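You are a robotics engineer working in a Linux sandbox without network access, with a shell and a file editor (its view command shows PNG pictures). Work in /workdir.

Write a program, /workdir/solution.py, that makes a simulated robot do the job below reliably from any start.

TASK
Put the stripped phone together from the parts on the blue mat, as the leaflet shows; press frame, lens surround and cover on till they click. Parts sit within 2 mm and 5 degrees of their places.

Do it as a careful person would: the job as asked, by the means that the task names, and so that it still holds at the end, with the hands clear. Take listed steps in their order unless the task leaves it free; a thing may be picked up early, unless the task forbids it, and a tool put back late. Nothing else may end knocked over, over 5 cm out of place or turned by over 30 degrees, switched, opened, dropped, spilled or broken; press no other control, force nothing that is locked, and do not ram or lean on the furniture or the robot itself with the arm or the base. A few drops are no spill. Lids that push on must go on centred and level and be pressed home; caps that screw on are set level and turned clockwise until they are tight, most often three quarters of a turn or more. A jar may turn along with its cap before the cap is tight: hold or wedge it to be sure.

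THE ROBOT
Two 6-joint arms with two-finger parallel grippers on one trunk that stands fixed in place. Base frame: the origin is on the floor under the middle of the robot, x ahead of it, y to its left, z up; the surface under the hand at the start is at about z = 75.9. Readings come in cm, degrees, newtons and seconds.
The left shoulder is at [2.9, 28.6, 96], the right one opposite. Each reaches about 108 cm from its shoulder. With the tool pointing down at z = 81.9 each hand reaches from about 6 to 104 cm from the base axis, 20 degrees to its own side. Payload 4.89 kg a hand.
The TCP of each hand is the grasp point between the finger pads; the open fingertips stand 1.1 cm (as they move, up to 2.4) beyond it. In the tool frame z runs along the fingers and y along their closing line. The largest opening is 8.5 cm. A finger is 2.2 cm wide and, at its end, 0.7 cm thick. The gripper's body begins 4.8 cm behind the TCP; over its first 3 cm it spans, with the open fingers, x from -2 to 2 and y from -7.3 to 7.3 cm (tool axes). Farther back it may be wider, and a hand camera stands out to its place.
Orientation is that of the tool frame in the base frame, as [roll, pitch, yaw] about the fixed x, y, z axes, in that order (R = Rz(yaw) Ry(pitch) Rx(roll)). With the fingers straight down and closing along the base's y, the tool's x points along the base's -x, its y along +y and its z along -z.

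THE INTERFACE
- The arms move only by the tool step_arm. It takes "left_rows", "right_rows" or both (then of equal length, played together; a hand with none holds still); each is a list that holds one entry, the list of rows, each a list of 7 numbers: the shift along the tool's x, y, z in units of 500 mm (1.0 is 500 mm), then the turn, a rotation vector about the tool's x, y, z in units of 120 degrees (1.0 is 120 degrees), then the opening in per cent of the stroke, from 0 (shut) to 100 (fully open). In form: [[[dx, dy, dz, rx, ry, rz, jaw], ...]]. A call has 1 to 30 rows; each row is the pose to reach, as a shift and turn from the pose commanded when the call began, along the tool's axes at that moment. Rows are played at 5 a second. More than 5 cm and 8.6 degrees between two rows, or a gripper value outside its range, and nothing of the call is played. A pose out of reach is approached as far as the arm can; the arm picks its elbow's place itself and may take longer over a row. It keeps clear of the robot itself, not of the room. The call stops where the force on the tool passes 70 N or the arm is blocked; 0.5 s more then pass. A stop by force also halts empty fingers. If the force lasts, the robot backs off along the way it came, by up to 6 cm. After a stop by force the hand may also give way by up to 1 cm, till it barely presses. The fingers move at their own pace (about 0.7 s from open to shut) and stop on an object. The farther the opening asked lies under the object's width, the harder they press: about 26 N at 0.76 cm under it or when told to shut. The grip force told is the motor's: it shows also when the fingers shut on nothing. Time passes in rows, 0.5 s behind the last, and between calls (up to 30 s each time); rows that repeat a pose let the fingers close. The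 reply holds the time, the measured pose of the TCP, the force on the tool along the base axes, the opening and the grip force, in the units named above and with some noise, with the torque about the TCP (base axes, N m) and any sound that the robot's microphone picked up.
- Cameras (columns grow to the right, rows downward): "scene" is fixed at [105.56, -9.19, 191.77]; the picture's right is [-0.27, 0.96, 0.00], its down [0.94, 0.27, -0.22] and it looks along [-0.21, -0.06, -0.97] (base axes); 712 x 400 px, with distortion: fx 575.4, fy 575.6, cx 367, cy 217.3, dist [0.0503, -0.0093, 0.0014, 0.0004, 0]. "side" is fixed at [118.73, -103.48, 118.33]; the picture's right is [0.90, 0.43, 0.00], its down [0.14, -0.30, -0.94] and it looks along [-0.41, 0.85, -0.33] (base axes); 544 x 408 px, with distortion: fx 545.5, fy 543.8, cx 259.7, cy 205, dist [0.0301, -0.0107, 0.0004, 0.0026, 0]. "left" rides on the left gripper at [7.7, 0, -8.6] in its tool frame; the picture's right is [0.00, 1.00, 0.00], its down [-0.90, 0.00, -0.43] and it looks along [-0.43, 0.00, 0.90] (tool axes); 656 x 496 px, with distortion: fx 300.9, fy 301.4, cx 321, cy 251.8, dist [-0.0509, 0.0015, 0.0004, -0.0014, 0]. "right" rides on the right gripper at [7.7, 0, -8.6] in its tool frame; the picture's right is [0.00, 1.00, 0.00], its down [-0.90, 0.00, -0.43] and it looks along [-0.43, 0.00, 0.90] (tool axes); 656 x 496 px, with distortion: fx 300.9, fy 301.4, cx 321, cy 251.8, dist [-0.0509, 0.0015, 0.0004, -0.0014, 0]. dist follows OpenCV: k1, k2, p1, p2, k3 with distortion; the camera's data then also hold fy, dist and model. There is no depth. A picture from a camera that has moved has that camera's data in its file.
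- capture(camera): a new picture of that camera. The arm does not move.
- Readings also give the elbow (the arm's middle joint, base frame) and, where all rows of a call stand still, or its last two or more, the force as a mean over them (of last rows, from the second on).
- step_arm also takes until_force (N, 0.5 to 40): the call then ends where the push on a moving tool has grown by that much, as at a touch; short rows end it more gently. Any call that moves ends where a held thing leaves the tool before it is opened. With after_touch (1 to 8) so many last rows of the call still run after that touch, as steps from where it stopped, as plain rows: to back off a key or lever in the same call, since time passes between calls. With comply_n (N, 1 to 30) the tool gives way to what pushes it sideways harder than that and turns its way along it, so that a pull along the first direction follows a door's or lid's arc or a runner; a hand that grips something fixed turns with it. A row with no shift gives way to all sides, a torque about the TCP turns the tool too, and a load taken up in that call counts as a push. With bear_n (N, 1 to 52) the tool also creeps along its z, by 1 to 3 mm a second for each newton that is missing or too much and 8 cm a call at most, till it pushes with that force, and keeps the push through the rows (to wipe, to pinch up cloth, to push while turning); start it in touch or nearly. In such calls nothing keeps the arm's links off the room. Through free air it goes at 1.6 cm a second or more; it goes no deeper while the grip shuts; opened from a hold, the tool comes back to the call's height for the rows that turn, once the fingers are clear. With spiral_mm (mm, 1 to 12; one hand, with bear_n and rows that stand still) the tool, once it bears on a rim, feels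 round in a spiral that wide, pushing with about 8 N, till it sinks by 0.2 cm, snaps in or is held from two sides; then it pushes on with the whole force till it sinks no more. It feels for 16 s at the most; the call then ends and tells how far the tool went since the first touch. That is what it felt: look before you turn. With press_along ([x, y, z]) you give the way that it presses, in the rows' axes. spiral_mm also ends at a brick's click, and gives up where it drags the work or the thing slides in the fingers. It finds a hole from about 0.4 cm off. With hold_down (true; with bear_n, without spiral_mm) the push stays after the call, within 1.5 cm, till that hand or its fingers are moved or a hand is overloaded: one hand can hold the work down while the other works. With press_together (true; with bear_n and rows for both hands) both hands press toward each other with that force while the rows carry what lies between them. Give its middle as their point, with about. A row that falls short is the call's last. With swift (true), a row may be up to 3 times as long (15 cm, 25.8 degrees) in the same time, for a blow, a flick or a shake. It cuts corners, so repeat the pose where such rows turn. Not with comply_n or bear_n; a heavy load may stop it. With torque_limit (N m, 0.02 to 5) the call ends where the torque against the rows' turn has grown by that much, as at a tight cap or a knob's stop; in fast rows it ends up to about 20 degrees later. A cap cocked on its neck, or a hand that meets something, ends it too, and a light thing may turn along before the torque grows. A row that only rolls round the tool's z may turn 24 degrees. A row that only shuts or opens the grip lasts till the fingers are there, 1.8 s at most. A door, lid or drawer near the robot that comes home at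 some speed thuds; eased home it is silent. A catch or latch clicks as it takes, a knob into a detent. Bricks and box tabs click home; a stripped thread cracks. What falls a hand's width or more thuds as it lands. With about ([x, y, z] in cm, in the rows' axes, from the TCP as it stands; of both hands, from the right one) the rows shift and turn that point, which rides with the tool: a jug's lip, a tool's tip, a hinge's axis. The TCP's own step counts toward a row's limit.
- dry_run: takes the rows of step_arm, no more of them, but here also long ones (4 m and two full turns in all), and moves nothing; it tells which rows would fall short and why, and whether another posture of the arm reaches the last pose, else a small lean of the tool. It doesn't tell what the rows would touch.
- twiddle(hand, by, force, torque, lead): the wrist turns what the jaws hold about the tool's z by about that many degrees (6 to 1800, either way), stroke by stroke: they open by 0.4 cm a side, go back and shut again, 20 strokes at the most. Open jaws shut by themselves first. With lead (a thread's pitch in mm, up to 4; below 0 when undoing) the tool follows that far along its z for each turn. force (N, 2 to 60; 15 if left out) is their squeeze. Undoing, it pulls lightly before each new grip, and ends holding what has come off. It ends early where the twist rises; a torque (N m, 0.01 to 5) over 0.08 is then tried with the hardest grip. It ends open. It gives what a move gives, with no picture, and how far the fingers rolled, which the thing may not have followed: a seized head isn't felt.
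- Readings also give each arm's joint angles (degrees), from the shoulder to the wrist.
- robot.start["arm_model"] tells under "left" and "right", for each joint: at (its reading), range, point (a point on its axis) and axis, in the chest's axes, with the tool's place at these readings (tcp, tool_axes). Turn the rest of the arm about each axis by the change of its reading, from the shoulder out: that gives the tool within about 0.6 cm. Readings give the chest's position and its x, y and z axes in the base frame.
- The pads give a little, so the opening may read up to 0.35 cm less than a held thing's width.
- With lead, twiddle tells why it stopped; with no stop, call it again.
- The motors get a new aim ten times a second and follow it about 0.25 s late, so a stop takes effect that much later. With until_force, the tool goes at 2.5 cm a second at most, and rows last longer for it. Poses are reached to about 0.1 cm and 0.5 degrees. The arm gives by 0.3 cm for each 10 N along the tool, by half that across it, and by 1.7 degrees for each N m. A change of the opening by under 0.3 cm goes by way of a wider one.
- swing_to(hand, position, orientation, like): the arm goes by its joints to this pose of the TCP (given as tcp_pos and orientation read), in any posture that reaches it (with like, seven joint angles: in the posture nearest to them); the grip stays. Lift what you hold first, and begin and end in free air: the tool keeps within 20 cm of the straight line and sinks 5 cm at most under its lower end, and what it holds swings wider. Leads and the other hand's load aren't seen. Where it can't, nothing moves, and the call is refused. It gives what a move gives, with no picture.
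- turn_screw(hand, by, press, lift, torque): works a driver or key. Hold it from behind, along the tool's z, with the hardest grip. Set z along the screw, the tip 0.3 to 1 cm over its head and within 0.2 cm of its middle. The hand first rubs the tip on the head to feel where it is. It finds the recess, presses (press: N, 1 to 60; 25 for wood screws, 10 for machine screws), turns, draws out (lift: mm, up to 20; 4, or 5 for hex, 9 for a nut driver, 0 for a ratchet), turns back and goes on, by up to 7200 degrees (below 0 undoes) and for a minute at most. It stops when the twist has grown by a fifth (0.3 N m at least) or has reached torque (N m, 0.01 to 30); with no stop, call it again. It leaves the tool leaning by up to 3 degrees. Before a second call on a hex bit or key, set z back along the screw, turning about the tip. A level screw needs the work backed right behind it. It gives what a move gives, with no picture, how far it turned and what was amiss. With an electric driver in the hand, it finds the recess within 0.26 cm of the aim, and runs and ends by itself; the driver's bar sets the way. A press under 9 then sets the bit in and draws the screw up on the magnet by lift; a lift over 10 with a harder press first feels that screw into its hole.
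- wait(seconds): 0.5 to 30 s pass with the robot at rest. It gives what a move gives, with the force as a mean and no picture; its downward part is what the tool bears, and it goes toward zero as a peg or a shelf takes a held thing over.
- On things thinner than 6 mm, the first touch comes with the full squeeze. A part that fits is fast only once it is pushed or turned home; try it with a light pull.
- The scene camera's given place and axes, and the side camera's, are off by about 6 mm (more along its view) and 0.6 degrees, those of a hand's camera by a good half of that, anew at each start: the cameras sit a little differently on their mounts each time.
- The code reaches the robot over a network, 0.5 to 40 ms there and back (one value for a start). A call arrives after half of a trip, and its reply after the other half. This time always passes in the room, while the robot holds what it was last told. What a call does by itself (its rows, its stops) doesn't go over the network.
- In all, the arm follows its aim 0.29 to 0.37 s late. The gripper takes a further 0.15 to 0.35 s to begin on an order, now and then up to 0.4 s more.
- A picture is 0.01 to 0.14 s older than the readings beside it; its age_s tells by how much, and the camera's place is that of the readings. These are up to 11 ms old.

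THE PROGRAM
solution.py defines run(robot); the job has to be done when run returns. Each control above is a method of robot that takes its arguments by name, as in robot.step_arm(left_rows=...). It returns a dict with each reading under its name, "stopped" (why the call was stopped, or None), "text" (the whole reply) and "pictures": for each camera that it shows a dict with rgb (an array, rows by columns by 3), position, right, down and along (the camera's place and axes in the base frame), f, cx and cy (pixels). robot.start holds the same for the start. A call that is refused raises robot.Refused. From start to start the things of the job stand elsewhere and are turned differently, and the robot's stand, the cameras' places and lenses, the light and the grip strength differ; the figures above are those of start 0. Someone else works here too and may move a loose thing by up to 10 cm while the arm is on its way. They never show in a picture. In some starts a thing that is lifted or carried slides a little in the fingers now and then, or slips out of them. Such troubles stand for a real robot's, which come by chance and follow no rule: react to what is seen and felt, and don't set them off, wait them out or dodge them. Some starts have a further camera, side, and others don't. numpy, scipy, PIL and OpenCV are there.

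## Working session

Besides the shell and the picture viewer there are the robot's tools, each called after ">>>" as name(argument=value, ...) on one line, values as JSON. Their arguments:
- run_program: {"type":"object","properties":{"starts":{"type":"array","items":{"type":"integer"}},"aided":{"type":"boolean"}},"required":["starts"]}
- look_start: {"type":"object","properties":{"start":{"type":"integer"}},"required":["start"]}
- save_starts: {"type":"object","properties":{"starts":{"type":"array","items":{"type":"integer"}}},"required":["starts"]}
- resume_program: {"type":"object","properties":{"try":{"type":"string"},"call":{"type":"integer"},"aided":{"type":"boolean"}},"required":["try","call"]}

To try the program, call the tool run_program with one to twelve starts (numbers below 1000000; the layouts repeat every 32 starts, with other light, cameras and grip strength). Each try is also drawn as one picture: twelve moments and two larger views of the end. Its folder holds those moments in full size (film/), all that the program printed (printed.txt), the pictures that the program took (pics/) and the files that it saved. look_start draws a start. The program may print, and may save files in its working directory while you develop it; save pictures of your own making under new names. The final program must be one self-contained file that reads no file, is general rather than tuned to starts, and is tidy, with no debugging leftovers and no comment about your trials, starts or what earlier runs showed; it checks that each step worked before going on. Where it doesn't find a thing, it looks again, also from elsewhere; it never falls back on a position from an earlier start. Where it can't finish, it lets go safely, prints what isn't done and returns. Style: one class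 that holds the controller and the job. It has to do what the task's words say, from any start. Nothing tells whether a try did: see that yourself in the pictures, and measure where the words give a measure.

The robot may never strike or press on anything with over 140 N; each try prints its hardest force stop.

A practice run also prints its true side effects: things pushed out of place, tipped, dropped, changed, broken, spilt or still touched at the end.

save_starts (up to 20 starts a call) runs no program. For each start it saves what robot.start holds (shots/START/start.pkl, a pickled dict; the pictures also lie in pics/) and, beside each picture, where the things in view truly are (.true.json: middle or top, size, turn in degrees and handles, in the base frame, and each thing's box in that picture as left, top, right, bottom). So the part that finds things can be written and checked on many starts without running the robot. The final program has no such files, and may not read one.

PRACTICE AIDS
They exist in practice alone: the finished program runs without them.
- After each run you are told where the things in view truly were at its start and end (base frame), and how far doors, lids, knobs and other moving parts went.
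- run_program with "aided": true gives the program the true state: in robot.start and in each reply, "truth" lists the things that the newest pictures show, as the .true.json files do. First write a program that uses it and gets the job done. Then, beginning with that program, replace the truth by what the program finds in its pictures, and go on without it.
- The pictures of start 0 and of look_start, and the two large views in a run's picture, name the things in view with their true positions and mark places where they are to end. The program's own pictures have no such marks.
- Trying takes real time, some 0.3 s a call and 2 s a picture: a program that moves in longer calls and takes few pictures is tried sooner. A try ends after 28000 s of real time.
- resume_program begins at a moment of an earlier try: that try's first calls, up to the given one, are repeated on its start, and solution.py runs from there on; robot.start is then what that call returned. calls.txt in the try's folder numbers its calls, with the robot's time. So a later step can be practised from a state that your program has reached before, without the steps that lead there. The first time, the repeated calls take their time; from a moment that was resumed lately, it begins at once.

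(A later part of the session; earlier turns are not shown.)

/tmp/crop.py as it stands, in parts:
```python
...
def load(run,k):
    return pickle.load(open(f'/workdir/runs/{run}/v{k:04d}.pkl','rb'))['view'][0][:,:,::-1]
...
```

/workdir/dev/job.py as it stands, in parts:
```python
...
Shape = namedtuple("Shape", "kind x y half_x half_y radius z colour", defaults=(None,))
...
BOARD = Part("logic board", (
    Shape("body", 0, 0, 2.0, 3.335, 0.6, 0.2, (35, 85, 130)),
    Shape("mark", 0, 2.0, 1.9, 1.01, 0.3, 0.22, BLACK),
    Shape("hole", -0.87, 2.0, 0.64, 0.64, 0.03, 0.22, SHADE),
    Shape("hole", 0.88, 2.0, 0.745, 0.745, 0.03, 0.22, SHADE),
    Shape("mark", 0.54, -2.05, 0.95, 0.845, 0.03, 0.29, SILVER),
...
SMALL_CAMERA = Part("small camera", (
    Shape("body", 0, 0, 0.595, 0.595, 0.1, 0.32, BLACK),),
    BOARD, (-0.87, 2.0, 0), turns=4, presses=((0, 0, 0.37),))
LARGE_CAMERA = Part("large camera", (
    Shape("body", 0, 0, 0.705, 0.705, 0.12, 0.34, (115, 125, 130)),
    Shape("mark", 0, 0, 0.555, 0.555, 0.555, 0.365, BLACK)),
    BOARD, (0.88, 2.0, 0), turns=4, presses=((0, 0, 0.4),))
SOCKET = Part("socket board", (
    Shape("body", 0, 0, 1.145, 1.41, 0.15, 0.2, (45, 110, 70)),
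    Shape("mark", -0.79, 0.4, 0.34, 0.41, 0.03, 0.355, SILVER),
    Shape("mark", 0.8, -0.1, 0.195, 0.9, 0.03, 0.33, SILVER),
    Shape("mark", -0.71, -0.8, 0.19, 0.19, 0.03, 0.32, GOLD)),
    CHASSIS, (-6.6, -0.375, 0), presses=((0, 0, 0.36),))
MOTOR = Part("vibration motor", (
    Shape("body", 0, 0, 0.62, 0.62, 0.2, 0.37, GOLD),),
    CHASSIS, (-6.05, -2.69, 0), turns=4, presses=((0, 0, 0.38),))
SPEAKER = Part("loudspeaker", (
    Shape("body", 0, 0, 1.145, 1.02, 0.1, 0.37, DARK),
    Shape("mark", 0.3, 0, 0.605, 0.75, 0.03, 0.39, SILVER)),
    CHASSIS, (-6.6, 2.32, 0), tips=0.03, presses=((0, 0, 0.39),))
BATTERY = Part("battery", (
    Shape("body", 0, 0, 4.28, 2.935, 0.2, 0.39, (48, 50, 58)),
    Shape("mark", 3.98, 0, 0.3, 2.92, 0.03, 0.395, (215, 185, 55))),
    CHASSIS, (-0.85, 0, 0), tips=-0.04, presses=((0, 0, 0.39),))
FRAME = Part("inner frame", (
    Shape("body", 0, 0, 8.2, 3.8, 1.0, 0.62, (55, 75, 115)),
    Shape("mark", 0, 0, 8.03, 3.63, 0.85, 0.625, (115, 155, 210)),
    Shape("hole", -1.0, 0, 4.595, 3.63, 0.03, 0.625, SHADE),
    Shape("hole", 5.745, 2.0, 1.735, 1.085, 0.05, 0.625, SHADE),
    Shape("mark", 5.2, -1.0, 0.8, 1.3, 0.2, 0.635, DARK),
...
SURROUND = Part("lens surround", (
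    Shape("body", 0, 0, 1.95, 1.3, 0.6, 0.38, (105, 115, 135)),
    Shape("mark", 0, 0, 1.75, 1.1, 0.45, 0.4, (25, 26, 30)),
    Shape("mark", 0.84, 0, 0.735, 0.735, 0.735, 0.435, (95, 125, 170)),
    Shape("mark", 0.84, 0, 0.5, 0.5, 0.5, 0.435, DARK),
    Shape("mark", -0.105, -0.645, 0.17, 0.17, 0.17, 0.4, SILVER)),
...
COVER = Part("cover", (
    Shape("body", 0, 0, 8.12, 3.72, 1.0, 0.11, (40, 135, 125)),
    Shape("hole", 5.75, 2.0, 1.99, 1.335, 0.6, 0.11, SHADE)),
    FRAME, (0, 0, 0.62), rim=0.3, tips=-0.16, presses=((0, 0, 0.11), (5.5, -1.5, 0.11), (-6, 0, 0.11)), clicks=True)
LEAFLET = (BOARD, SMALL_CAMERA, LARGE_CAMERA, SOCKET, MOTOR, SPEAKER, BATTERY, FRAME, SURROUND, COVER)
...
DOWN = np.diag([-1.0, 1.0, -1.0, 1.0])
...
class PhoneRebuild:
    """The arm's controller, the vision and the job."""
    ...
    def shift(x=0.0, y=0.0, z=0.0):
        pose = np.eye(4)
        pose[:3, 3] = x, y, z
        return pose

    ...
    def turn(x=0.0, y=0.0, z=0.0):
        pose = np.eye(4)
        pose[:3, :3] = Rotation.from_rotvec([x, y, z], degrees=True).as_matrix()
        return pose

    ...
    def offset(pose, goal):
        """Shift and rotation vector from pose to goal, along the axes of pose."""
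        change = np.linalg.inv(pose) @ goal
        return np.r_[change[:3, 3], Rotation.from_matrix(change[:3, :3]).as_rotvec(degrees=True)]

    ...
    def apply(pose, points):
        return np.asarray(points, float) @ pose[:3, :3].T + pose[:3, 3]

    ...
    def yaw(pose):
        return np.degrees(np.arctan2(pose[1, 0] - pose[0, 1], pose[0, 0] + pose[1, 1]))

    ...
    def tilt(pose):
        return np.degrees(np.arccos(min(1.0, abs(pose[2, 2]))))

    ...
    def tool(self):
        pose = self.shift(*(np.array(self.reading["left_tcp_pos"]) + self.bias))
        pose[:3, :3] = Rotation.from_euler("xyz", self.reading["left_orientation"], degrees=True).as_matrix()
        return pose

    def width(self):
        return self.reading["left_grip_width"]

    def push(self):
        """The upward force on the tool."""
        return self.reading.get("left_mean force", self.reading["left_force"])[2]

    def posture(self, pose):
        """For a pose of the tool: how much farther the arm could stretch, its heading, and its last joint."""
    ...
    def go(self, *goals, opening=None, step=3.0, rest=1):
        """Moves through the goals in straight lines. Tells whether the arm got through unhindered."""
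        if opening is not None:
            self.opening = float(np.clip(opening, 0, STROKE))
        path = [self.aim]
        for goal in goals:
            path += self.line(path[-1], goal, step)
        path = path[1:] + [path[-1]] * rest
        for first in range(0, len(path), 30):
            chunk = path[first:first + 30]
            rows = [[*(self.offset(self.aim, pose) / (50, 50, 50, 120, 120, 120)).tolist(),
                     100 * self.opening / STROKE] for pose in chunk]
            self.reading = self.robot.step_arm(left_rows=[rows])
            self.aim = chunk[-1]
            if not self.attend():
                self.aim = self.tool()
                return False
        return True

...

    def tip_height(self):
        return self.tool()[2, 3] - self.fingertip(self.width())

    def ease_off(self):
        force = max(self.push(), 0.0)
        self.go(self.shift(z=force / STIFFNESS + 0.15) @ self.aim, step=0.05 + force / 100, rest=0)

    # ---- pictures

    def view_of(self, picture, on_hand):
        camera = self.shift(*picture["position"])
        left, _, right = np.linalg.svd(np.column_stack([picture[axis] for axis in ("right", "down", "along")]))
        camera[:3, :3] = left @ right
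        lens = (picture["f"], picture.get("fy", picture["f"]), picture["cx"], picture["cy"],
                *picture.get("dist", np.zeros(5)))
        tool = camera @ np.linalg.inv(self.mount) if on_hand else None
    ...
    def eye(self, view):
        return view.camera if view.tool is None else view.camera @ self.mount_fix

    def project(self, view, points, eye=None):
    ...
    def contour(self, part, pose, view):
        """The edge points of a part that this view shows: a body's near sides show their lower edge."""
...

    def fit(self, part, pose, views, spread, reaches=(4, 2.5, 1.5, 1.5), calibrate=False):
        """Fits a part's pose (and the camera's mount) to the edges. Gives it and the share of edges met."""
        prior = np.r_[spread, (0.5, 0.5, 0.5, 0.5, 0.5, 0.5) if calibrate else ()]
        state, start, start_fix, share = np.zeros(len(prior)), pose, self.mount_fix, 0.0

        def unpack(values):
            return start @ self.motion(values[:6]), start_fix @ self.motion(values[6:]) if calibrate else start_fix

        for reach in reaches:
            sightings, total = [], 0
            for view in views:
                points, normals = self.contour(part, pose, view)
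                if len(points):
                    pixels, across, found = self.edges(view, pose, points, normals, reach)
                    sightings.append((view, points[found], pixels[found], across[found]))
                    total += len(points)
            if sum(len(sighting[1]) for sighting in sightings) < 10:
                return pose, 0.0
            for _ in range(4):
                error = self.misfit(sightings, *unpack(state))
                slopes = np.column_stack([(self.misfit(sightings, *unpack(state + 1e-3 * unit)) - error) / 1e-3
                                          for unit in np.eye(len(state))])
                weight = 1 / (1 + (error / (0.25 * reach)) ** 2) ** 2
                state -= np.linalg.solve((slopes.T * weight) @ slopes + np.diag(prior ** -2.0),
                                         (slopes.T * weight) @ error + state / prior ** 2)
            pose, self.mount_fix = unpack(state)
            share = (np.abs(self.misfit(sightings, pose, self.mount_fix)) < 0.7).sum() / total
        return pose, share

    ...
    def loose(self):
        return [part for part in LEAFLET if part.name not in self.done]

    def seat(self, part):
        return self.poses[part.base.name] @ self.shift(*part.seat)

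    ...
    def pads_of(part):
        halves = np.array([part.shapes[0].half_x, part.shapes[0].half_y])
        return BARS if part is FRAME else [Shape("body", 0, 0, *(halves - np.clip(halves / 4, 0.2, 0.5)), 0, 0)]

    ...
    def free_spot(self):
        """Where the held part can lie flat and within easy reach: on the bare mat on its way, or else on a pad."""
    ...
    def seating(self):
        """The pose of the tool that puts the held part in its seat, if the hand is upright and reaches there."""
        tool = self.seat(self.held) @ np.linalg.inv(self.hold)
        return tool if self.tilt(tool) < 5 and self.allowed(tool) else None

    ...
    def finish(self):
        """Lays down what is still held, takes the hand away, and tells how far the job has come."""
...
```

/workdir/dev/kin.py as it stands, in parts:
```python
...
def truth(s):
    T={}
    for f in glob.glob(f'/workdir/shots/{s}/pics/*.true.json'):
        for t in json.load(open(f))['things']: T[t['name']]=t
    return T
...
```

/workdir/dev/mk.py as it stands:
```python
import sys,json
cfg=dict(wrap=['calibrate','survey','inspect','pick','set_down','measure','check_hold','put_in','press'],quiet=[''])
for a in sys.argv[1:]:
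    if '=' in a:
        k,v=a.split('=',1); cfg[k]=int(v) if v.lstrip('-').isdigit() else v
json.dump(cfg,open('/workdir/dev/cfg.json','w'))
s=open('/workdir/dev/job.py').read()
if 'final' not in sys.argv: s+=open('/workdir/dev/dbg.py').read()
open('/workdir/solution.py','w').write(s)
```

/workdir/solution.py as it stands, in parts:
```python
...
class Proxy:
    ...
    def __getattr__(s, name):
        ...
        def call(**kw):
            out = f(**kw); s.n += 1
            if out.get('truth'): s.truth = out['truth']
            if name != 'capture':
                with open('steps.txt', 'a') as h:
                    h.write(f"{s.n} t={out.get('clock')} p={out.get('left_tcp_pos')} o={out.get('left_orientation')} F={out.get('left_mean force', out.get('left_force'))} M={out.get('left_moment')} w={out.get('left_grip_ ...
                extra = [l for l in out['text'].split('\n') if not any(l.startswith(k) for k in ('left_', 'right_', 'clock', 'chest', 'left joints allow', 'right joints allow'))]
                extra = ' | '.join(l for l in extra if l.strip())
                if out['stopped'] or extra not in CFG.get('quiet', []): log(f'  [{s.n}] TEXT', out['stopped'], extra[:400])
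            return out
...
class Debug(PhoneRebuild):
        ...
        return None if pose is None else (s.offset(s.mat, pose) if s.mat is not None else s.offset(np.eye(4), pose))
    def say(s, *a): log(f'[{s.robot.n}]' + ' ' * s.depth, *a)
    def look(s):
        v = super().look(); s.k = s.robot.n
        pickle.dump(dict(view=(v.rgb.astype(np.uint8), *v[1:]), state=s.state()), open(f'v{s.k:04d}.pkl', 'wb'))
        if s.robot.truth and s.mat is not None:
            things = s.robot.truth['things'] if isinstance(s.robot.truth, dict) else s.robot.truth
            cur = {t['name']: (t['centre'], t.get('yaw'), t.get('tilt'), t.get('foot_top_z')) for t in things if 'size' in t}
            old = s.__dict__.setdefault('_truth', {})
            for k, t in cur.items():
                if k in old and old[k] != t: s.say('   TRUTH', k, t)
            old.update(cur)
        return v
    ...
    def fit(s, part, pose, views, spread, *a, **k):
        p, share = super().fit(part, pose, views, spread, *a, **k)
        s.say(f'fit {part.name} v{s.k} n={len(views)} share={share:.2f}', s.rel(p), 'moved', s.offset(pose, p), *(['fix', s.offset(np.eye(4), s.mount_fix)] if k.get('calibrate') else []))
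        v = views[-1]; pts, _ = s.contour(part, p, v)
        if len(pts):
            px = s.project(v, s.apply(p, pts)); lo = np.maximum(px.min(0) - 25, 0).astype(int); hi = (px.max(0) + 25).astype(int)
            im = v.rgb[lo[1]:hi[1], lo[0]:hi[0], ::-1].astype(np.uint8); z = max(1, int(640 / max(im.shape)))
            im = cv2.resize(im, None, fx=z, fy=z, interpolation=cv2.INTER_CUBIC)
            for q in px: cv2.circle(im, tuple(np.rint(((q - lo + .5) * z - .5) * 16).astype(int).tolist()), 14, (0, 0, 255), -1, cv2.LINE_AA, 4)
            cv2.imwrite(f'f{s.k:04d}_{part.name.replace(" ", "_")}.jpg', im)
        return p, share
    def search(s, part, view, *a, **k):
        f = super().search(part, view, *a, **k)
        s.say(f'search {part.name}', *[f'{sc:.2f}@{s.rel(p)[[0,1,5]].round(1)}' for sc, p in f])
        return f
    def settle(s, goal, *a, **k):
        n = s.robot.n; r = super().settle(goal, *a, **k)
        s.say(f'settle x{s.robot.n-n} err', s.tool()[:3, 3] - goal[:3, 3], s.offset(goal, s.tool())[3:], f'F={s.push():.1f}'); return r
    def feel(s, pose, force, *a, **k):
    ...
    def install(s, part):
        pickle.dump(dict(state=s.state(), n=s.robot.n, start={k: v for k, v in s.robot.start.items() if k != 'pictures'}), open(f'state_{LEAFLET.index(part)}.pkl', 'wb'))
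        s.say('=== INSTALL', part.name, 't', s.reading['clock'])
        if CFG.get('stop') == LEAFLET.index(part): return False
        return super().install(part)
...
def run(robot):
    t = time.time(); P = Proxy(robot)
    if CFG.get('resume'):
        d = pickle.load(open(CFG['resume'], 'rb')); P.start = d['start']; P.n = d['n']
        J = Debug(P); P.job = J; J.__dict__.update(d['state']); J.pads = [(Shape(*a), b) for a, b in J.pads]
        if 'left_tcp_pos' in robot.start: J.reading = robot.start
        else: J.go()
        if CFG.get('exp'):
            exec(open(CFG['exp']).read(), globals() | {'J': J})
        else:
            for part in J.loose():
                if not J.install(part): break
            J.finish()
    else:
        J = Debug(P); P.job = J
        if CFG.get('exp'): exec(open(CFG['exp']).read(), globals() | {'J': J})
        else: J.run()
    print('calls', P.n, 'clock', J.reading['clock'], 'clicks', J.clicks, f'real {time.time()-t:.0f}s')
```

```bash
cd /workdir; sed -n 660,960p dev/job.py
```

```text
        for y in (17, 0, -17):
            target = self.mat @ self.shift(0, y, PAD_LEVEL)
            poses = [target @ self.turn(y=-lean) @ self.shift(2, 0, 15) @ DOWN for lean in range(0, 40, 3)]
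            self.travel(next(filter(self.allowed, poses), poses[-1]), opening=STROKE)
            stations.append((self.look(), target))
        places = {}
        for part in sorted(self.loose(), key=lambda part: -part.shapes[0].half_y):
            found = [pair for view, target in stations for pair in self.search(part, view, target, 15)]
            for score, pose in sorted(found, key=lambda pair: -pair[0]):
                if score > 0.28 and not self.on_phone(pose) and all(
                        self.outside(other.shapes[0], self.offset(place, pose)) > 0 for other, place in places.items()):
                    places[part] = self.poses[part.name] = self.upright(part, pose)
                    break
        self.pads = self.pads or [(pad, pose) for part, pose in places.items() for pad in self.pads_of(part)]

    @staticmethod
    def pads_of(part):
        halves = np.array([part.shapes[0].half_x, part.shapes[0].half_y])
        return BARS if part is FRAME else [Shape("body", 0, 0, *(halves - np.clip(halves / 4, 0.2, 0.5)), 0, 0)]

    # ---- finding a part again

    def candidates(self, part, view, guess):
        """Poses near the guess at which a view may show the part, level or else leaning on something."""
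        heights = [z - guess[2, 3] for z in self.mat[2, 3] + np.array([MAT_LEVEL, PAD_LEVEL, -0.2, 0.4])]
        found = [pair for z in heights for pair in self.search(part, view, self.shift(z=z) @ guess, 4.5)[:2]]
        if max((score for score, _ in found), default=0) < 0.55:
            swing = 32 if part.shapes[0].half_y > 2 else 180
            for z in heights[1:]:
                for lean in (-24, -12, 12, 24):
                    for turn in (self.turn(x=lean), self.turn(y=lean)):
                        found += self.search(part, view, self.shift(z=z - 0.3) @ guess @ turn, 4.5, swing)[:1]
        found.sort(key=lambda pair: -pair[0])
        return [self.upright(part, pose) for score, pose in found[:8] if score > max(0.22, 0.6 * found[0][0])]

    def locate(self, part, guess):
        """Looks at a part from three sides, near a guess. Gives its pose however it lies, or None."""
        inward = -np.sign(self.offset(self.mat, guess)[1]) * self.mat[:3, 1]
        views, poses = [], [guess]
        for aside in (4 * inward + (-1, 0, 7), -2.5 * inward + (-2, 0, 4), (0, 0, 2.8)):
            tool, width, _ = self.grasp(part, self.levelled(poses[0]), plain=True)
            if tool is None:
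                return None
            self.travel(self.shift(*aside) @ tool, opening=width + 3)
            views.append(self.look())
            if len(views) == 1:
                poses = self.candidates(part, views[0], self.levelled(guess))
                if not poses:
                    return None
        fits = [self.fit(part, pose, views, FREE, (8, 5, 3, 2, 1.5)) for pose in poses]
        pose, share = max(fits, key=lambda fit: fit[1] * self.likeness(part, fit[0], views))
        if self.tilt(pose) < 2 + 5 / part.shapes[0].half_x:
            level = min(self.mat[2, 3] + np.array([MAT_LEVEL, PAD_LEVEL]), key=lambda level: abs(level - pose[2, 3]))
            known = abs(level - pose[2, 3]) < 0.3
            flat = self.fit(part, self.levelled(pose, level if known else None), views, SLIDING if known else LEVEL)
            if flat[1] > share - 0.1:
                pose, share = flat
        return pose if share * self.likeness(part, pose, views) > 0.36 else None

    def find(self, part):
        """Looks for a part where it was last, then all over the mat, then at its seat."""
        pose = self.locate(part, self.poses[part.name]) if part.name in self.poses else None
        if pose is None:
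            last = self.poses.get(part.name)
            self.survey()
            if self.poses.get(part.name) is not last:
                pose = self.locate(part, self.poses[part.name])
        if pose is None:
            pose = self.locate(part, self.seat(part))
        if pose is not None:
            self.poses[part.name] = pose
        return pose

    # ---- taking a part

    def grips(self, part, pose):
        """Ways to grip a part: their cost, the pose of the middle between the fingertips, and the width."""
        body = part.shapes[0]
        depth = np.clip(pose[2, 3] - self.mat[2, 3] - MAT_LEVEL - 0.03, -0.02, 0.3)
        for side in (0, 180, 90, -90):
            half_length, half_width = (body.half_y, body.half_x) if side % 180 else (body.half_x, body.half_y)
            if 2 * half_width > STROKE - 0.6:
                continue
            face, cost = pose @ self.turn(z=side), 5 * bool(side % 180)
            seated = self.seat(part) @ self.turn(z=side) @ self.shift(z=2.7) @ DOWN
            detour = abs(self.twist(face @ DOWN)[0]) / 15 + 20 * (not self.allowed(seated))
            slope = np.arcsin(face[2, 1])
            for roll in np.linspace(0, slope, 1 + int(abs(slope) / 0.06)):
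                cos, sin = np.cos(roll), abs(np.sin(roll))
                tips = body.z / 2 * cos - half_width * sin - body.z + part.tips
                for along in np.linspace(-1, 1, 7) * max(0.9, 0.7 * half_length):
                    yield (cost + detour + 60 * sin + 2 * abs(along), face @ self.shift(along, 0, body.z / 2)
                           @ self.turn(x=-np.degrees(roll)) @ self.shift(z=tips), 2 * half_width * cos + body.z * sin)
            for lean in range(10, 60, 5):
                rise, height = np.tan(np.radians(lean)), depth + body.z / 2
                corner = (min(height / rise, 2 * FINGER_HALF) - height * rise) / 2
                for skew in range(-30, 31, 10) if half_width < 1.5 else (0,):
                    cos, sin = np.cos(np.radians(skew)), abs(np.sin(np.radians(skew)))
                    yield (cost + 30 + lean + 1.5 * abs(skew), face @ self.turn(z=skew) @ self.shift(corner, 0, -depth)
                           @ self.turn(y=lean) @ self.shift(-FINGER_HALF), 2 * (half_width * cos + half_length * sin))

    def grasp(self, part, pose, plain=False):
        """The best pose of the tool to grip a part, the width there, and by how much other things keep it up."""
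        costs, tips, widths = (np.array(column) for column in zip(*self.grips(part, pose)))
        lifts = np.zeros(len(costs))
        if not plain:
            corners = np.array([self.apply(tip, self.fingers(width, FINGER_GAP)) for tip, width in zip(tips, widths)])
            lifts = np.maximum((self.ground(corners, part, 0.05) - corners[..., 2]).max(axis=1), 0)
            costs += 100 * lifts + 300 * np.maximum(lifts - 0.12, 0)
            for failed in self.failed_grasps:
                costs += 15 * (np.abs(tips - failed)[:, :3].max(axis=(1, 2)) < 0.4)
        for index in np.argsort(costs):
            tool = tips[index] @ self.shift(z=self.fingertip(widths[index])) @ DOWN
            if self.allowed(tool):
                return tool, widths[index], lifts[index]
        return None, None, None

    def pick(self, part, pose):
        """Grips a part and lifts it. Tells whether it is in the hand."""
        tool, width, lift = self.grasp(part, pose)
        if tool is None or not self.travel(self.shift(z=lift + 0.5) @ tool, opening=width + 2 * FINGER_GAP):
            return False
        if not self.feel(tool[2, 3] + 0.1, TOUCH):
            self.settle(tool, 0.12, 0.03)
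        hold = np.linalg.inv(tool) @ pose
        hold[::2, 3] = (np.linalg.inv(self.tool()) @ pose)[::2, 3]
        short = max(self.tool()[2, 3] - tool[2, 3], lift)
        narrow = min(width, 2 * np.abs(hold[1, :2]).round() @ (part.shapes[0].half_x, part.shapes[0].half_y))
        if short < lift + 0.25:
            self.grip(narrow - (0.65 if short < 0.12 else 0.35))
            if self.reading["left_finger_force"] > 3 and narrow - 0.3 < self.width() < width + 0.3:
                self.held, self.hold = part, hold
                if self.go(self.shift(z=1.0) @ self.aim, step=0.4):
                    self.check_hold()
                    return True
        self.failed_grasps.append(tool @ DOWN @ self.shift(z=-self.fingertip(width)))
        self.let_go()
        return False

    def check_hold(self):
        """Sees how the part sits in the fingers; a large one also shows if it has slid or tipped."""
        view, across = self.look(), np.abs(self.hold[1, :2])
        snug = (*(0.3 - 0.27 * across), 0.02, *(0.1 + 0.4 * across), 0.5)
        pose, share = self.fit(self.held, view.tool @ self.hold, [view], snug)
        if self.held.shapes[0].half_x > 1.5:
            slid = self.fit(self.held, view.tool @ self.hold, [view], FREE, (12, 8, 4, 2.5, 1.5))
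            if slid[1] > share + 0.08:
                pose, share = slid
        if share > 0.55:
            self.hold = np.linalg.inv(view.tool) @ pose

    def let_go(self):
        if self.held:
            self.poses[self.held.name], self.held = self.resting(self.held, self.tool() @ self.hold), None
        self.grip(self.width() + 0.6)
        self.go(self.shift(z=1.0) @ self.aim, step=0.5, rest=0)

    def free_spot(self):
        """Where the held part can lie flat and within easy reach: on the bare mat on its way, or else on a pad."""
        part, here = self.held, self.levelled(self.tool() @ self.hold, 0.0)
        places = self.apply(self.mat, [(x, y, MAT_LEVEL) for x in np.arange(-11, 11.1, 0.5) for y in range(-22, 23)])
        body = self.footprint(part, 9) @ here[:3, :3].T
        fingers = self.fingers(2 * part.shapes[0].half_y, FINGER_GAP) @ here[:3, :3].T
        points = places[:, None] + np.vstack([body, fingers])
        costs = sum(weight * (self.ground(points, part, margin).max(axis=1) > places[:, 2] + 0.1)
                    for margin, weight in ((0.3, 1000), (0.8, 6), (1.5, 3)))
        costs += 1000 * (np.abs(self.apply(np.linalg.inv(self.mat), points)[..., :2]) > MAT_HALF).any(axis=(1, 2))
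        costs = costs + sum(np.linalg.norm((places - end[:3, 3])[:, :2], axis=1) for end in (here, self.seat(part)))
        spots = [self.shift(*(places[index] - here[:3, 3])) @ here for index in np.argsort(costs) if costs[index] < 1000]
        spots += [pose for pad, pose in self.pads if pad in self.pads_of(part)]
        return next((spot for spot in spots if self.allowed(spot @ np.linalg.inv(self.hold))
                     and self.posture(spot @ self.shift(z=3) @ DOWN)[0] > 1.5), self.resting(part, here))

    def set_down(self):
        """Lays the held part down flat, to be gripped anew."""
        tool = self.free_spot() @ np.linalg.inv(self.hold)
        if self.travel(self.shift(z=self.fingers_stop(tool) + 0.4) @ tool):
            self.feel(tool[2, 3] - 0.3, TOUCH)
        self.let_go()

    def fingers_stop(self, tool):
        """How far above a pose of the tool the fingertips meet what is under them."""
        corners = self.apply(tool, self.fingers(self.width(), -0.1) + (0, 0, self.fingertip(self.width())))
        return max(0.0, (self.ground(corners, self.held) - corners[:, 2]).max())

    # ---- putting a part in

    def measure(self, part):
        """Looks at what is to carry a part, from above the seat, and updates its pose."""
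        base = part.base
        self.travel(self.seat(part) @ self.shift(1.5, 0, 4.8) @ DOWN, opening=STROKE)
        pose, share = self.fit(base, self.poses[base.name], [self.look()], SLIDING, (6, 4, 2.5, 1.5, 1.5))
        if share > 0.45:
            self.poses[base.name] = pose

    def seating(self):
        """The pose of the tool that puts the held part in its seat, if the hand is upright and reaches there."""
        tool = self.seat(self.held) @ np.linalg.inv(self.hold)
        return tool if self.tilt(tool) < 5 and self.allowed(tool) else None

    def put_in(self):
        """Lowers the held part into its seat as far as the fingers go, and lets go. Tells whether it got there."""
        part = self.held
        if self.seating() is None or not self.travel(self.shift(z=part.rim + 0.9) @ self.seating()):
            return False
        self.check_hold()
        tool = self.seating()
        if tool is None or not self.settle(self.shift(z=part.rim + 0.25) @ tool, 0.06, 0.15):
            return False
        self.settle(self.shift(z=self.fingers_stop(tool) - 0.08) @ tool, 0.03, 0.1)
        self.let_go()
        self.poses[part.name] = self.seat(part)
        return True

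    def touch(self, pose, spot, force):
        """Sets the shut fingers on a spot of a part that is thought to lie at a pose. Gives how much higher it is."""
        top = self.apply(pose, spot)
        tool = self.shift(*top) @ self.turn(z=self.yaw(self.mat)) @ self.shift(z=self.fingertip(0)) @ DOWN
        self.travel(self.shift(z=0.5) @ tool, opening=0)
        self.feel(tool[2, 3] - 0.25 - force / STIFFNESS, force)
        return self.tip_height() - top[2]

    def press(self, part):
        """Presses a part home, harder only while a catch has yet to click. Gives how high it stands, and if it is in."""
        catches = sum(other.clicks for other in LEAFLET[:LEAFLET.index(part) + 1])
        for force in (8, 15, 24) if part.clicks else (TOUCH,):
            heights = []
            for spot in part.presses:
                heights.append(self.touch(self.seat(part), spot, force))
                self.ease_off()
            height = max(heights, key=abs)
            if abs(height) > 0.2 or self.catches >= catches:
                break
        return height, abs(height) < 0.07 and self.catches >= catches

    def slide(self, part, pose):
        """Drags a part that lies at a pose to its seat with the fingertips, and rubs it round till it sinks in."""
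        self.touch(pose, part.presses[0], 3.5)
        end = self.levelled(self.seat(part), 0.0) @ np.linalg.inv(self.levelled(pose, 0.0)) @ self.aim
        angles = np.arange(1, 25) * np.pi / 4
        spiral = [self.shift(*(0.016 * angle * np.array([np.cos(angle), np.sin(angle)]))) @ end for angle in angles]
        self.go(end, *spiral, end, step=0.25)
        self.ease_off()
        self.poses[part.name] = self.seat(part)

    def install(self, part):
        """Takes a part from wherever it lies to its seat, over again till it is felt to be in."""
        self.failed_grasps, slides = [], 0
        for _ in range(10):
            if self.held:
                self.set_down()
            self.measure(part)
            pose = self.find(part)
            if pose is None:
                continue
            error = self.offset(self.seat(part), pose)
            if np.hypot(*error[:2]) < 0.5 + part.shapes[0].half_y / 4 and abs(error[5]) < 10 and slides < 2:
                slides += 1
                self.slide(part, pose)
            elif not (self.pick(part, pose) and self.put_in()):
                continue
            height, home = self.press(part)
            if not home and height > 0:
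                self.slide(part, self.seat(part))
                height, home = self.press(part)
            if home:
                self.done.append(part.name)
                return True
        return False

    def finish(self):
        """Lays down what is still held, takes the hand away, and tells how far the job has come."""
        if self.held:
            self.set_down()
        if self.mat is not None:
            self.travel(self.mat @ self.shift(-10, 5, 22) @ DOWN, opening=STROKE)
        missing = [part.name for part in self.loose()]
        print("Not in place: " + ", ".join(missing) + "." if missing else "The phone is put together.")

    def run(self):
        if self.find_chassis():
            self.survey()
            for part in self.loose():
                if not self.install(part):
                    break
        self.finish()


def run(robot):
    PhoneRebuild(robot).run()
```

View /workdir/start0/pics/000_left.png

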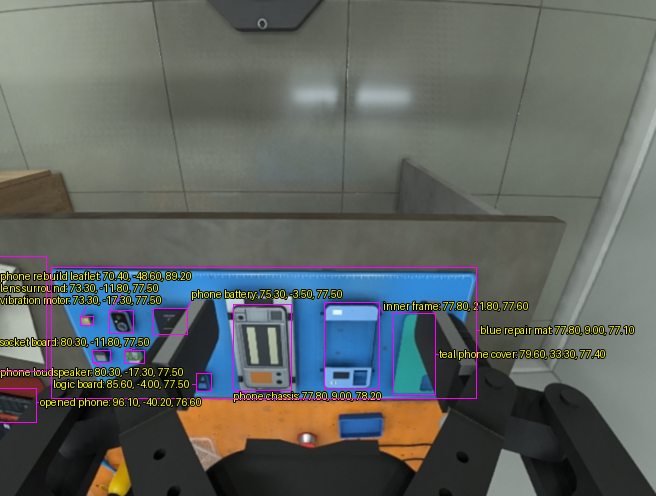

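```bash
cd /workdir; cat dev/kin.py dev/mont.py; ls runs/017_start5 | head -40; cat shots/0/pics/*left*.true.json | head -c 5000
```

```text
import numpy as np, json, glob, pickle
from scipy.spatial.transform import Rotation as Rot
DOWN = np.array([[-1.,0,0],[0,1,0],[0,0,-1]])
def Rz(a): return Rot.from_euler('z',a,degrees=True).as_matrix()
def Ry(a): return Rot.from_euler('y',a,degrees=True).as_matrix()
def Rx(a): return Rot.from_euler('x',a,degrees=True).as_matrix()
def truth(s):
    T={}
    for f in glob.glob(f'/workdir/shots/{s}/pics/*.true.json'):
        for t in json.load(open(f))['things']: T[t['name']]=t
    return T
def ik(h,p,R):
    sg=1 if h=='left' else -1
    B=np.array([6,42.*sg,96]); z=R[:,2]; W2=p-24.2*z; d=W2-B
    r=np.hypot(d[0],d[1]); psi=np.arctan2(d[1],d[0])+sg*np.arcsin(13.4/r)
    e=np.array([np.cos(psi),np.sin(psi),0]); n=np.array([np.sin(psi),-np.cos(psi),0])*sg  # toward the middle
    u=np.cross(n,z)*sg; u/=np.linalg.norm(u)
    W1=W2-10*u; F=W1-12.7*n; a,b=(F-B)@e,F[2]-96; L=np.hypot(a,b)
    slack=81.7-L
    if slack<0: return slack,None
    al=np.arccos((42.5**2+L*L-39.2**2)/(2*42.5*L))+np.arctan2(b,a)
    E=B+42.5*(np.cos(al)*e+[0,0,np.sin(al)])+.7*n
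    caps=[(E,F,3.9),(F-2*n,W1,4.1),(W1-1*u,W2,4.1),(W2-2*z,p-13*z,4.1),(p-13*z,p-8.5*z,4.0),
          (p-4*z-5.3*R[:,1],p-4*z+5.3*R[:,1],2.0),(p+R@[7.7,-1,-9.6],p+R@[7.7,1,-9.6],2.2)]
    return slack,caps
def leafpts(lf):
    R=Rz(lf['yaw']); c=np.array([*lf['centre'][:2],75.9])
    X,T=np.meshgrid(np.linspace(-21,21,22),np.linspace(0,1,14))
    P=np.stack([X,-9.65+13.8*T,26.5*T],-1).reshape(-1,3)
    return P@R.T+c
def clear(caps,P):
    m=1e9
    for a,b,r in caps:
        t=np.clip((P-a)@(b-a)/((b-a)@(b-a)),0,1); m=min(m,np.linalg.norm(P-a-t[:,None]*(b-a),axis=1).min()-r)
    return m
import sys,cv2,glob,numpy as np
def mont(files,cols,out,crop=None,s=1.0):
    ims=[]
    for f in files:
        im=cv2.imread(f) if isinstance(f,str) else f
        if crop: im=im[crop[1]:crop[3],crop[0]:crop[2]]
        if s!=1: im=cv2.resize(im,None,fx=s,fy=s,interpolation=cv2.INTER_CUBIC if s>1 else cv2.INTER_AREA)
        im=im.copy()
        if isinstance(f,str): cv2.putText(im,f.split('/')[-1][:-4],(4,14),0,0.5,(0,255,255),1)
        ims.append(im)
    H=max(i.shape[0] for i in ims); W=max(i.shape[1] for i in ims)
    ims=[cv2.copyMakeBorder(i,0,H-i.shape[0],0,W-i.shape[1],0) for i in ims]
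    while len(ims)%cols: ims.append(np.zeros_like(ims[0]))
    cv2.imwrite(out,np.vstack([np.hstack(ims[i:i+cols]) for i in range(0,len(ims),cols)]))
calls.txt
f0007_chassis.jpg
f0009_chassis.jpg
f0011_chassis.jpg
f0013_chassis.jpg
f0015_chassis.jpg
f0017_chassis.jpg
f0023_battery.jpg
f0025_battery.jpg
f0103_battery.jpg
f0105_battery.jpg
f0130_battery.jpg
f0132_battery.jpg
film
film.png
log.txt
pics
printed.txt
solution.py
steps.txt
v0003.pkl
v0005.pkl
v0007.pkl
v0009.pkl
v0011.pkl
v0013.pkl
v0015.pkl
v0017.pkl
v0023.pkl
v0025.pkl
v0030.pkl
v0036.pkl
v0043.pkl
v0049.pkl
v0057.pkl
v0063.pkl
v0071.pkl
v0077.pkl
v0084.pkl
v0090.pkl
{"time_s": 0.0, "things": [{"name": "logic board", "centre": [85.6, -4.0, 77.5], "size": [6.7, 4.0, 0.3], "yaw": -90.0, "tilt": 0, "foot_top_z": [77.3, 77.6], "box": [196, 373, 211, 391]}, {"name": "large camera", "centre": [86.3, -11.8, 77.5], "size": [1.4, 1.4, 0.4], "yaw": -90.0, "tilt": 0, "foot_top_z": [77.3, 77.7]}, {"name": "small camera", "centre": [86.3, -16.8, 77.5], "size": [1.2, 1.2, 0.4], "yaw": -90.0, "tilt": 0, "foot_top_z": [77.3, 77.7]}, {"name": "socket board", "centre": [80.3, -11.8, 77.5], "size": [2.8, 2.3, 0.4], "yaw": -90.0, "tilt": 0, "foot_top_z": [77.3, 77.7], "box": [124, 350, 144, 363]}, {"name": "phone loudspeaker", "centre": [80.3, -17.3, 77.5], "size": [2.0, 2.3, 0.4], "yaw": -90.0, "tilt": 0, "foot_top_z": [77.3, 77.7], "box": [92, 350, 110, 362]}, {"name": "vibration motor", "centre": [73.3, -17.3, 77.5], "size": [1.2, 1.2, 0.4], "yaw": -90.0, "tilt": 0, "foot_top_z": [77.3, 77.7], "box": [80, 316, 93, 325]}, {"name": "phone battery", "centre": [75.3, -3.5, 77.5], "size": [5.9, 8.6, 0.4], "yaw": -90.0, "tilt": 0, "foot_top_z": [77.3, 77.7], "box": [153, 308, 187, 334]}, {"name": "inner frame", "centre": [77.8, 21.8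, 77.6], "size": [7.6, 16.4, 0.6], "yaw": -90.0, "tilt": 0, "foot_top_z": [77.3, 77.9], "box": [324, 302, 379, 389]}, {"name": "lens surround", "centre": [73.3, -11.8, 77.5], "size": [2.6, 3.9, 0.5], "yaw": -90.0, "tilt": 0, "foot_top_z": [77.3, 77.8], "box": [109, 310, 133, 333]}, {"name": "teal phone cover", "centre": [79.6, 33.3, 77.4], "size": [7.4, 16.2, 0.1], "yaw": -90.0, "tilt": 0, "foot_top_z": [77.3, 77.4], "box": [393, 313, 435, 394]}, {"name": "phone rebuild leaflet", "centre": [70.4, -48.6, 89.2], "size": [42.0, 19.3, 26.5], "yaw": -101.0, "tilt": 0, "foot_top_z": [75.9, 102.4], "box": [-39, 256, 46, 371]}, {"name": "phone chassis", "centre": [77.8, 9.0, 78.2], "size": [7.6, 16.4, 0.5], "yaw": -90.0, "tilt": 0, "foot_top_z": [77.9, 78.4], "box": [233, 304, 291, 390]}, {"name": "blue repair mat", "centre": [77.8, 9.0, 77.1], "size": [60.0, 25.0, 2.4], "yaw": -90.0, "tilt": 0, "foot_top_z": [75.9, 78.3], "box": [51, 267, 476, 398]}, {"name": "electric glue remover", "centre": [93.3, -27.2, 77.2], "size": [10.1, 3.6, 2.5], "yaw": -38.0, "tilt": 0, "foot_top_z": [76.0, 78.5]}, {"name": "opened phone", "centre": [96.1, -40.2, 76.6], "size": [7.4, 16.0, 0.7], "yaw": -9.0, "tilt": 0, "foot_top_z": [76.2, 76.9], "box": [-26, 388, 36, 422]}]}
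```

```bash
cd /workdir; cat > dev/dbg.py <<'EOF'


# ======== debug wrapper (development only)
import pickle, time, json, os, sys, traceback
np.set_printoptions(suppress=True, precision=3, linewidth=220)
CFG = json.load(open('/workdir/dev/cfg.json'))
def log(*a):
    with open('log.txt', 'a') as f: f.write(' '.join(str(x) for x in a) + '\n')
class Proxy:
    def __init__(s, r): s.r = r; s.start = r.start; s.Refused = r.Refused; s.n = 0; s.last = None; s.truth = r.start.get('truth'); s.hook = None
    def __getattr__(s, name):
        f = getattr(s.r, name)
        def call(**kw):
            if s.hook and name == 'step_arm': s.hook(kw)
            out = f(**kw); s.n += 1
            if out.get('truth'): s.truth = out['truth']
            if name != 'capture':
                with open('steps.txt', 'a') as h:
                    h.write(f"{s.n} t={out.get('clock')} p={out.get('left_tcp_pos')} o={out.get('left_orientation')} F={out.get('left_mean force', out.get('left_force'))} M={out.get('left_moment')} w={out.get('left_grip_width')} g={out.get('left_finger_force')} from={np.round(s.job.aim[:3,3]-s.job.bias,2)} rows={len(kw.get('left_rows',[[]])[0])}\n")
                extra = [l for l in out['text'].split('\n') if not any(l.startswith(k) for k in ('left_', 'right_', 'clock', 'chest', 'left joints allow', 'right joints allow'))]
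                extra = ' | '.join(l for l in extra if l.strip())
                if out['stopped'] or extra: log(f'  [{s.n}] TEXT', out['stopped'], extra[:400])
            return out
        return call
NAMES = {p.name: p for p in LEAFLET}
class Debug(PhoneRebuild):
    depth = 0
    def rel(s, pose):
        return None if pose is None else (s.offset(s.mat, pose) if s.mat is not None else s.offset(np.eye(4), pose))
    def say(s, *a): log(f'[{s.robot.n}]' + ' ' * s.depth, *a)
    def look(s):
        v = super().look(); s.k = s.robot.n
        pickle.dump(dict(view=(v.rgb.astype(np.uint8), *v[1:]), state=s.state(), truth=s.robot.truth), open(f'v{s.k:04d}.pkl', 'wb'))
        if s.robot.truth and s.mat is not None:
            things = s.robot.truth['things'] if isinstance(s.robot.truth, dict) else s.robot.truth
            cur = {t['name']: (t['centre'], t.get('yaw'), t.get('tilt'), t.get('foot_top_z')) for t in things if 'size' in t}
            old = s.__dict__.setdefault('_truth', {})
            for k, t in cur.items():
                if k in old and old[k] != t: s.say('   TRUTH', k, t)
            old.update(cur)
        return v
    def state(s):
        d = {k: v for k, v in s.__dict__.items() if k not in ('robot', 'reading', 'depth') and not k.startswith('_')}
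        return d | {'pads': [(tuple(a), b) for a, b in s.pads], 'held': s.held and s.held.name}
    def fit(s, part, pose, views, spread, *a, **k):
        p, share = super().fit(part, pose, views, spread, *a, **k)
        s.say(f'fit {part.name} v{s.k} n={len(views)} share={share:.2f}', s.rel(p), 'moved', s.offset(pose, p), *(['fix', s.offset(np.eye(4), s.mount_fix)] if k.get('calibrate') else []))
        s._fit = part, p, views[-1]
        return p, share
    def draw(s, part=None, p=None, v=None):
        if part is None: part, p, v = s._fit
        pts, _ = s.contour(part, p, v)
        if len(pts):
            px = s.project(v, s.apply(p, pts)); lo = np.maximum(px.min(0) - 25, 0).astype(int); hi = (px.max(0) + 25).astype(int)
            im = v.rgb[lo[1]:hi[1], lo[0]:hi[0], ::-1].astype(np.uint8); z = max(1, int(640 / max(im.shape)))
            im = cv2.resize(im, None, fx=z, fy=z, interpolation=cv2.INTER_CUBIC)
            for q in px: cv2.circle(im, tuple(np.rint(((q - lo + .5) * z - .5) * 16).astype(int).tolist()), 14, (0, 0, 255), -1, cv2.LINE_AA, 4)
            cv2.imwrite(f'f{s.k:04d}_{part.name.replace(" ", "_")}.jpg', im)
    def measure(s, part):
        r = super().measure(part); s.draw(); return r
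    def check_hold(s):
        r = super().check_hold(); s.draw(); s.say('hold', s.offset(DOWN, s.hold) if s.held else None); return r
    def locate(s, part, guess):
        s.depth += 1; r = super().locate(part, guess); s.depth -= 1
        if r is not None: s.draw(part, r, s._fit[2])
        s.say('locate', part.name, '->', s.rel(r), None if r is None else r[:3, 3]); return r
    def likeness(s, *a):
        r = super().likeness(*a); s.say(f'likeness {r:.2f}'); return r
    def search(s, part, view, plane, *a, **k):
        f = super().search(part, view, plane, *a, **k)
        if s.tilt(plane) < 1: s.say(f'search {part.name}', *[f'{sc:.2f}@{s.rel(p)[[0,1,2,5]].round(1)}' for sc, p in f])
        return f
    def grasp(s, part, pose, plain=False):
        r = super().grasp(part, pose, plain)
        if not plain: s.say('grasp', None if r[0] is None else (s.offset(pose, r[0] @ DOWN), round(float(r[1]), 2), round(float(r[2]), 2)))
        return r
    def settle(s, goal, *a, **k):
        n = s.robot.n; r = super().settle(goal, *a, **k)
        s.say(f'settle x{s.robot.n-n} err', s.tool()[:3, 3] - goal[:3, 3], s.offset(goal, s.tool())[3:], f'F={s.push():.1f}'); return r
    def feel(s, lowest, force, *a, **k):
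        n = s.robot.n; r = super().feel(lowest, force, *a, **k)
        s.say(f'feel({force}) {r} x{s.robot.n-n} tips={s.tip_height()-s.mat[2,3]:.3f} at', s.rel(s.tool())[:2], s.reading.get('left_mean force'), 'catches', s.catches); return r
    def grip(s, o, *a, **k):
        r = super().grip(o, *a, **k); s.say(f'grip {o:.2f} -> {s.width()} g={s.reading["left_finger_force"]} F={s.reading.get("left_mean force")} tips={s.tip_height()-s.mat[2,3]:.3f}'); return r
    def attend(s):
        held = s.held; r = super().attend()
        if held and not s.held: s.say('!!! LOST', held.name, s.rel(s.poses[held.name]))
        return r
    def install(s, part):
        pickle.dump(dict(state=s.state(), n=s.robot.n, start={k: v for k, v in s.robot.start.items() if k != 'pictures'}), open(f'state_{LEAFLET.index(part)}.pkl', 'wb'))
        s.say('=== INSTALL', part.name, 't', s.reading['clock'])
        if CFG.get('stop') == LEAFLET.index(part): return False
        return super().install(part)
def wrap(name):
    def method(s, *a, **k):
        s.depth += 1; r = getattr(super(Debug, s), name)(*a, **k); s.depth -= 1
        shown = s.rel(r) if isinstance(r, np.ndarray) and r.shape == (4, 4) else r
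        s.say(name.upper(), getattr(a[0], 'name', '') if a else '', '->', shown); return r
    setattr(Debug, name, method)
for name in CFG['wrap']:
    if hasattr(PhoneRebuild, name): wrap(name)
def run(robot):
    t = time.time(); P = Proxy(robot)
    try:
        if CFG.get('resume'):
            d = pickle.load(open(CFG['resume'], 'rb')); P.start = d['start']; P.n = d['n']
            J = Debug(P); P.job = J; J.__dict__.update(d['state']); J.pads = [(Shape(*a), b) for a, b in J.pads]; J.held = NAMES.get(J.held)
            if 'left_tcp_pos' in robot.start: J.reading = robot.start
            else: J.go()
            if CFG.get('exp'):
                exec(open(CFG['exp']).read(), globals() | {'J': J})
            else:
                for part in J.loose():
                    if not J.install(part): break
                J.finish()
        else:
            J = Debug(P); P.job = J
            if CFG.get('exp'): exec(open(CFG['exp']).read(), globals() | {'J': J})
            else: J.run()
    except Exception:
        log(traceback.format_exc()); print(traceback.format_exc()[-600:])
    print('calls', P.n, 'clock', J.reading['clock'], 'catches', J.catches, f'real {time.time()-t:.0f}s')
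EOF
sed -i "s/^cfg=.*/cfg=dict(wrap=['calibrate','survey','pick','set_down','free_spot','put_in','press','slide','nudge'])/" dev/mk.py
cat > /tmp/t_grasp.py <<'EOF'
import sys,pickle,numpy as np,time
sys.path.insert(0,'/workdir/dev')
from job import *
from kin import truth
np.set_printoptions(suppress=True, precision=2, linewidth=200)
NM={'logic board':BOARD,'large camera':LARGE_CAMERA,'small camera':SMALL_CAMERA,'socket board':SOCKET,'phone loudspeaker':SPEAKER,'vibration motor':MOTOR,'phone battery':BATTERY,'inner frame':FRAME,'lens surround':SURROUND,'teal phone cover':COVER}
class R: pass
def make(s):
    r=R(); r.start=pickle.load(open(f'/workdir/shots/{s}/start.pkl','rb'))
    J=PhoneRebuild(r); T=truth(s); c=T['phone chassis']
    J.mat=J.poses['chassis']=J.shift(c['centre'][0],c['centre'][1]-0.09,78.14)@J.turn(z=c['yaw']+90)
    for n,p in NM.items():
        if n in T: J.poses[p.name]=J.shift(T[n]['centre'][0],T[n]['centre'][1]-0.09,77.32)@J.turn(z=T[n]['yaw']+90)
    J.pads=[(pad,J.poses[p.name]) for p in LEAFLET if p.name in J.poses for pad in J.pads_of(p)]
    return J,T
if __name__=='__main__':
  for s in map(int,sys.argv[1:]):
    J,T=make(s); print('start',s,J.mat[:3,3], J.yaw(J.mat))
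    for p in LEAFLET:
        if p.name not in J.poses: print('  missing',p.name); continue
        t=time.time(); tool,w,l=J.grasp(p,J.poses[p.name])
        if tool is None: print('  ',p.name,None); continue
        J.held,J.hold=p,np.linalg.inv(tool)@J.poses[p.name]
        st=J.seating(); 
        print(f'   {p.name:16s}',J.offset(J.poses[p.name],tool@DOWN),round(w,2),round(l,2),np.array(J.posture(tool)),'seat' if st is not None else ('spot',J.offset(J.mat,J.free_spot())[:3]), f'{time.time()-t:.2f}s')
        J.held=None; J.poses[p.name]=J.seat(p); J.done.append(p.name)
EOF
python3 /tmp/t_grasp.py 5 0 10 25
```

```text
start 5 [72.8  23.91 78.14] 0.0
   logic board      [0.   0.   1.73 0.   0.   0.  ] 6.67 0.0 [ 11.63 -13.09  13.09] seat 0.01s
   small camera     [0.   0.   2.42 0.   0.   0.  ] 1.19 0.0 [  5.17 -21.4   21.4 ] seat 0.04s
   large camera     [0.   0.   2.42 0.   0.   0.  ] 1.41 0.0 [  7.59 -18.22  18.22] seat 0.05s
   socket board     [0.   0.   2.37 0.   0.   0.  ] 2.82 0.0 [ 12.92 -19.6   19.6 ] seat 0.04s
   vibration motor  [0.   0.   2.42 0.   0.   0.  ] 1.24 0.0 [ 15.91 -25.39  25.39] seat 0.04s
   loudspeaker      [0.   0.   2.44 0.   0.   0.  ] 2.04 0.0 [ 10.06 -23.28  23.28] seat 0.04s
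   battery          [0.   0.   1.89 0.   0.   0.  ] 5.87 0.0 [ 21.31 -14.6   14.6 ] seat 0.01s
   inner frame      [0.   0.   1.49 0.   0.   0.  ] 7.6 0.0 [25.61  7.   -7.  ] seat 0.01s
   lens surround    [0.   0.   2.45 0.   0.   0.  ] 2.6 0.0 [ 18.99 -21.47  21.47] seat 0.03s
   cover            [0.   0.   1.34 0.   0.   0.  ] 7.44 0.0 [ 23.73  16.39 -16.39] seat 0.01s
start 0 [77.8   8.91 78.14] 0.0
   logic board      [-0.93  0.    1.73  0.    0.    0.  ] 6.67 0.0 [  1.18 -21.91  21.91] seat 0.02s
   small camera     [ -0.53   0.     2.35 -46.59   0.   173.87] 1.19 0.0 [   1.98  -32.44 -151.17] ('spot', array([-11.  ,   8.  ,  -1.62])) 1.87s
   large camera     [ -0.38   0.     2.33 -23.49   0.   178.46] 1.41 0.0 [   1.01  -27.75 -153.06] ('spot', array([-11.  ,   8.  ,  -1.62])) 1.64s
   socket board     [-0.6   0.    2.37  0.    0.    0.  ] 2.82 0.0 [  0.99 -27.73  27.73] seat 0.05s
   vibration motor  [0.   0.   2.42 0.   0.   0.  ] 1.24 0.0 [  2.54 -32.84  32.84] seat 0.04s
   loudspeaker      [ -0.4    0.     2.32 -23.49   0.   178.46] 2.04 0.0 [   2.3   -32.72 -148.17] ('spot', array([-11.  ,   9.  ,  -1.62])) 1.67s
   battery          [0.   0.   1.89 0.   0.   0.  ] 5.87 0.0 [  9.45 -24.04  24.04] seat 0.01s
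   inner frame      [0.   0.   1.49 0.   0.   0.  ] 7.6 0.0 [17.91 -5.43  5.43] seat 0.01s
   lens surround    [0.   0.   2.45 0.   0.   0.  ] 2.6 0.0 [  6.1  -29.74  29.74] seat 0.03s
   cover            [0.   0.   1.34 0.   0.   0.  ] 7.44 0.0 [18.42  3.61 -3.61] seat 0.01s
start 10 [82.8   8.91 78.14] 0.0
   logic board      [ -0.08   0.     1.66 -23.49   0.   178.46] 6.67 0.0 [   1.46  -22.02 -158.66] ('spot', array([-10.5 ,  10.  ,  -1.62])) 1.73s
   small camera     [ -1.07   0.     2.1  -76.07   0.   163.14] 1.19 0.0 [   1.15  -33.15 -157.23] ('spot', array([-11.  ,  12.  ,  -1.62])) 1.91s
   large camera     [ -0.53   0.     2.35 -46.59   0.   173.87] 1.41 0.0 [   1.12  -28.05 -155.23] ('spot', array([-11.  ,   8.  ,  -1.62])) 1.97s
   socket board     [ -0.24   0.     2.28 -23.49   0.   178.46] 2.82 0.0 [   1.7   -28.01 -152.8 ] ('spot', array([-11.  ,   9.  ,  -1.62])) 2.20s
   vibration motor  [ -0.4    0.     2.28 -15.69   0.   179.32] 1.24 0.0 [   2.28  -32.71 -147.69] ('spot', array([-11.  ,   8.  ,  -1.62])) 2.28s
   loudspeaker      [ -0.43   0.     2.35 -38.96   0.   175.73] 2.04 0.0 [   1.18  -32.39 -150.11] ('spot', array([-11.  ,   9.  ,  -1.62])) 2.02s
   battery          [0.   0.   1.89 0.   0.   0.  ] 5.87 0.0 [  5.18 -22.7   22.7 ] seat 0.01s
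   inner frame      [0.   0.   1.49 0.   0.   0.  ] 7.6 0.0 [13.02 -5.1   5.1 ] seat 0.01s
   lens surround    [0.   0.   2.45 0.   0.   0.  ] 2.6 0.0 [  2.1  -28.16  28.16] seat 0.03s
   cover            [0.   0.   1.34 0.   0.   0.  ] 7.44 0.0 [13.39  3.36 -3.36] seat 0.01s
start 25 [82.8   3.91 78.14] 0.0
   logic board      [ -0.07   0.     1.73 -38.96   0.   175.73] 6.67 0.0 [   1.75  -25.96 -156.19] ('spot', array([-10.5 , -10.  ,  -1.62])) 1.78s
   small camera     [ -0.59   1.03   1.99 -56.82  32.8  109.14] 1.63 0.0 [  1.04 -22.62 156.34] ('spot', array([-26.46,   4.67,  -1.62])) 2.37s
   large camera     [ -1.07   0.     2.1  -76.07   0.   163.14] 1.41 0.0 [   1.18  -33.13 -157.24] ('spot', array([-11.  ,  17.  ,  -1.62])) 2.36s
   socket board     [ -0.34   0.     2.32 -38.96   0.   175.73] 2.82 0.0 [   1.48  -32.07 -150.41] ('spot', array([-11.  ,   9.  ,  -1.62])) 1.84s
   vibration motor  [ -0.37   0.     2.35 -31.26   0.   177.27] 1.24 0.0 [   1.69  -36.82 -144.88] ('spot', array([-11.  ,  -8.  ,  -1.62])) 1.83s
   loudspeaker      [ -0.79   0.     2.26 -61.56   0.   169.14] 2.04 0.0 [   0.9   -37.09 -149.93] ('spot', array([-11.  ,   9.  ,  -1.62])) 1.91s
   battery          [0.   0.   1.89 0.   0.   0.  ] 5.87 0.0 [  2.48 -25.67  25.67] seat 0.01s
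   inner frame      [0.   0.   1.49 0.   0.   0.  ] 7.6 0.0 [11.61 -8.68  8.68] seat 0.01s
   lens surround    [ -0.39   0.     2.24 -15.69   0.   179.32] 2.6 0.0 [   2.65  -32.42 -147.97] ('spot', array([-10.5 ,   9.  ,  -1.62])) 2.15s
   cover            [0.   0.   1.34 0.   0.   0.  ] 7.44 0.0 [12.69 -0.28  0.28] seat 0.01s
```

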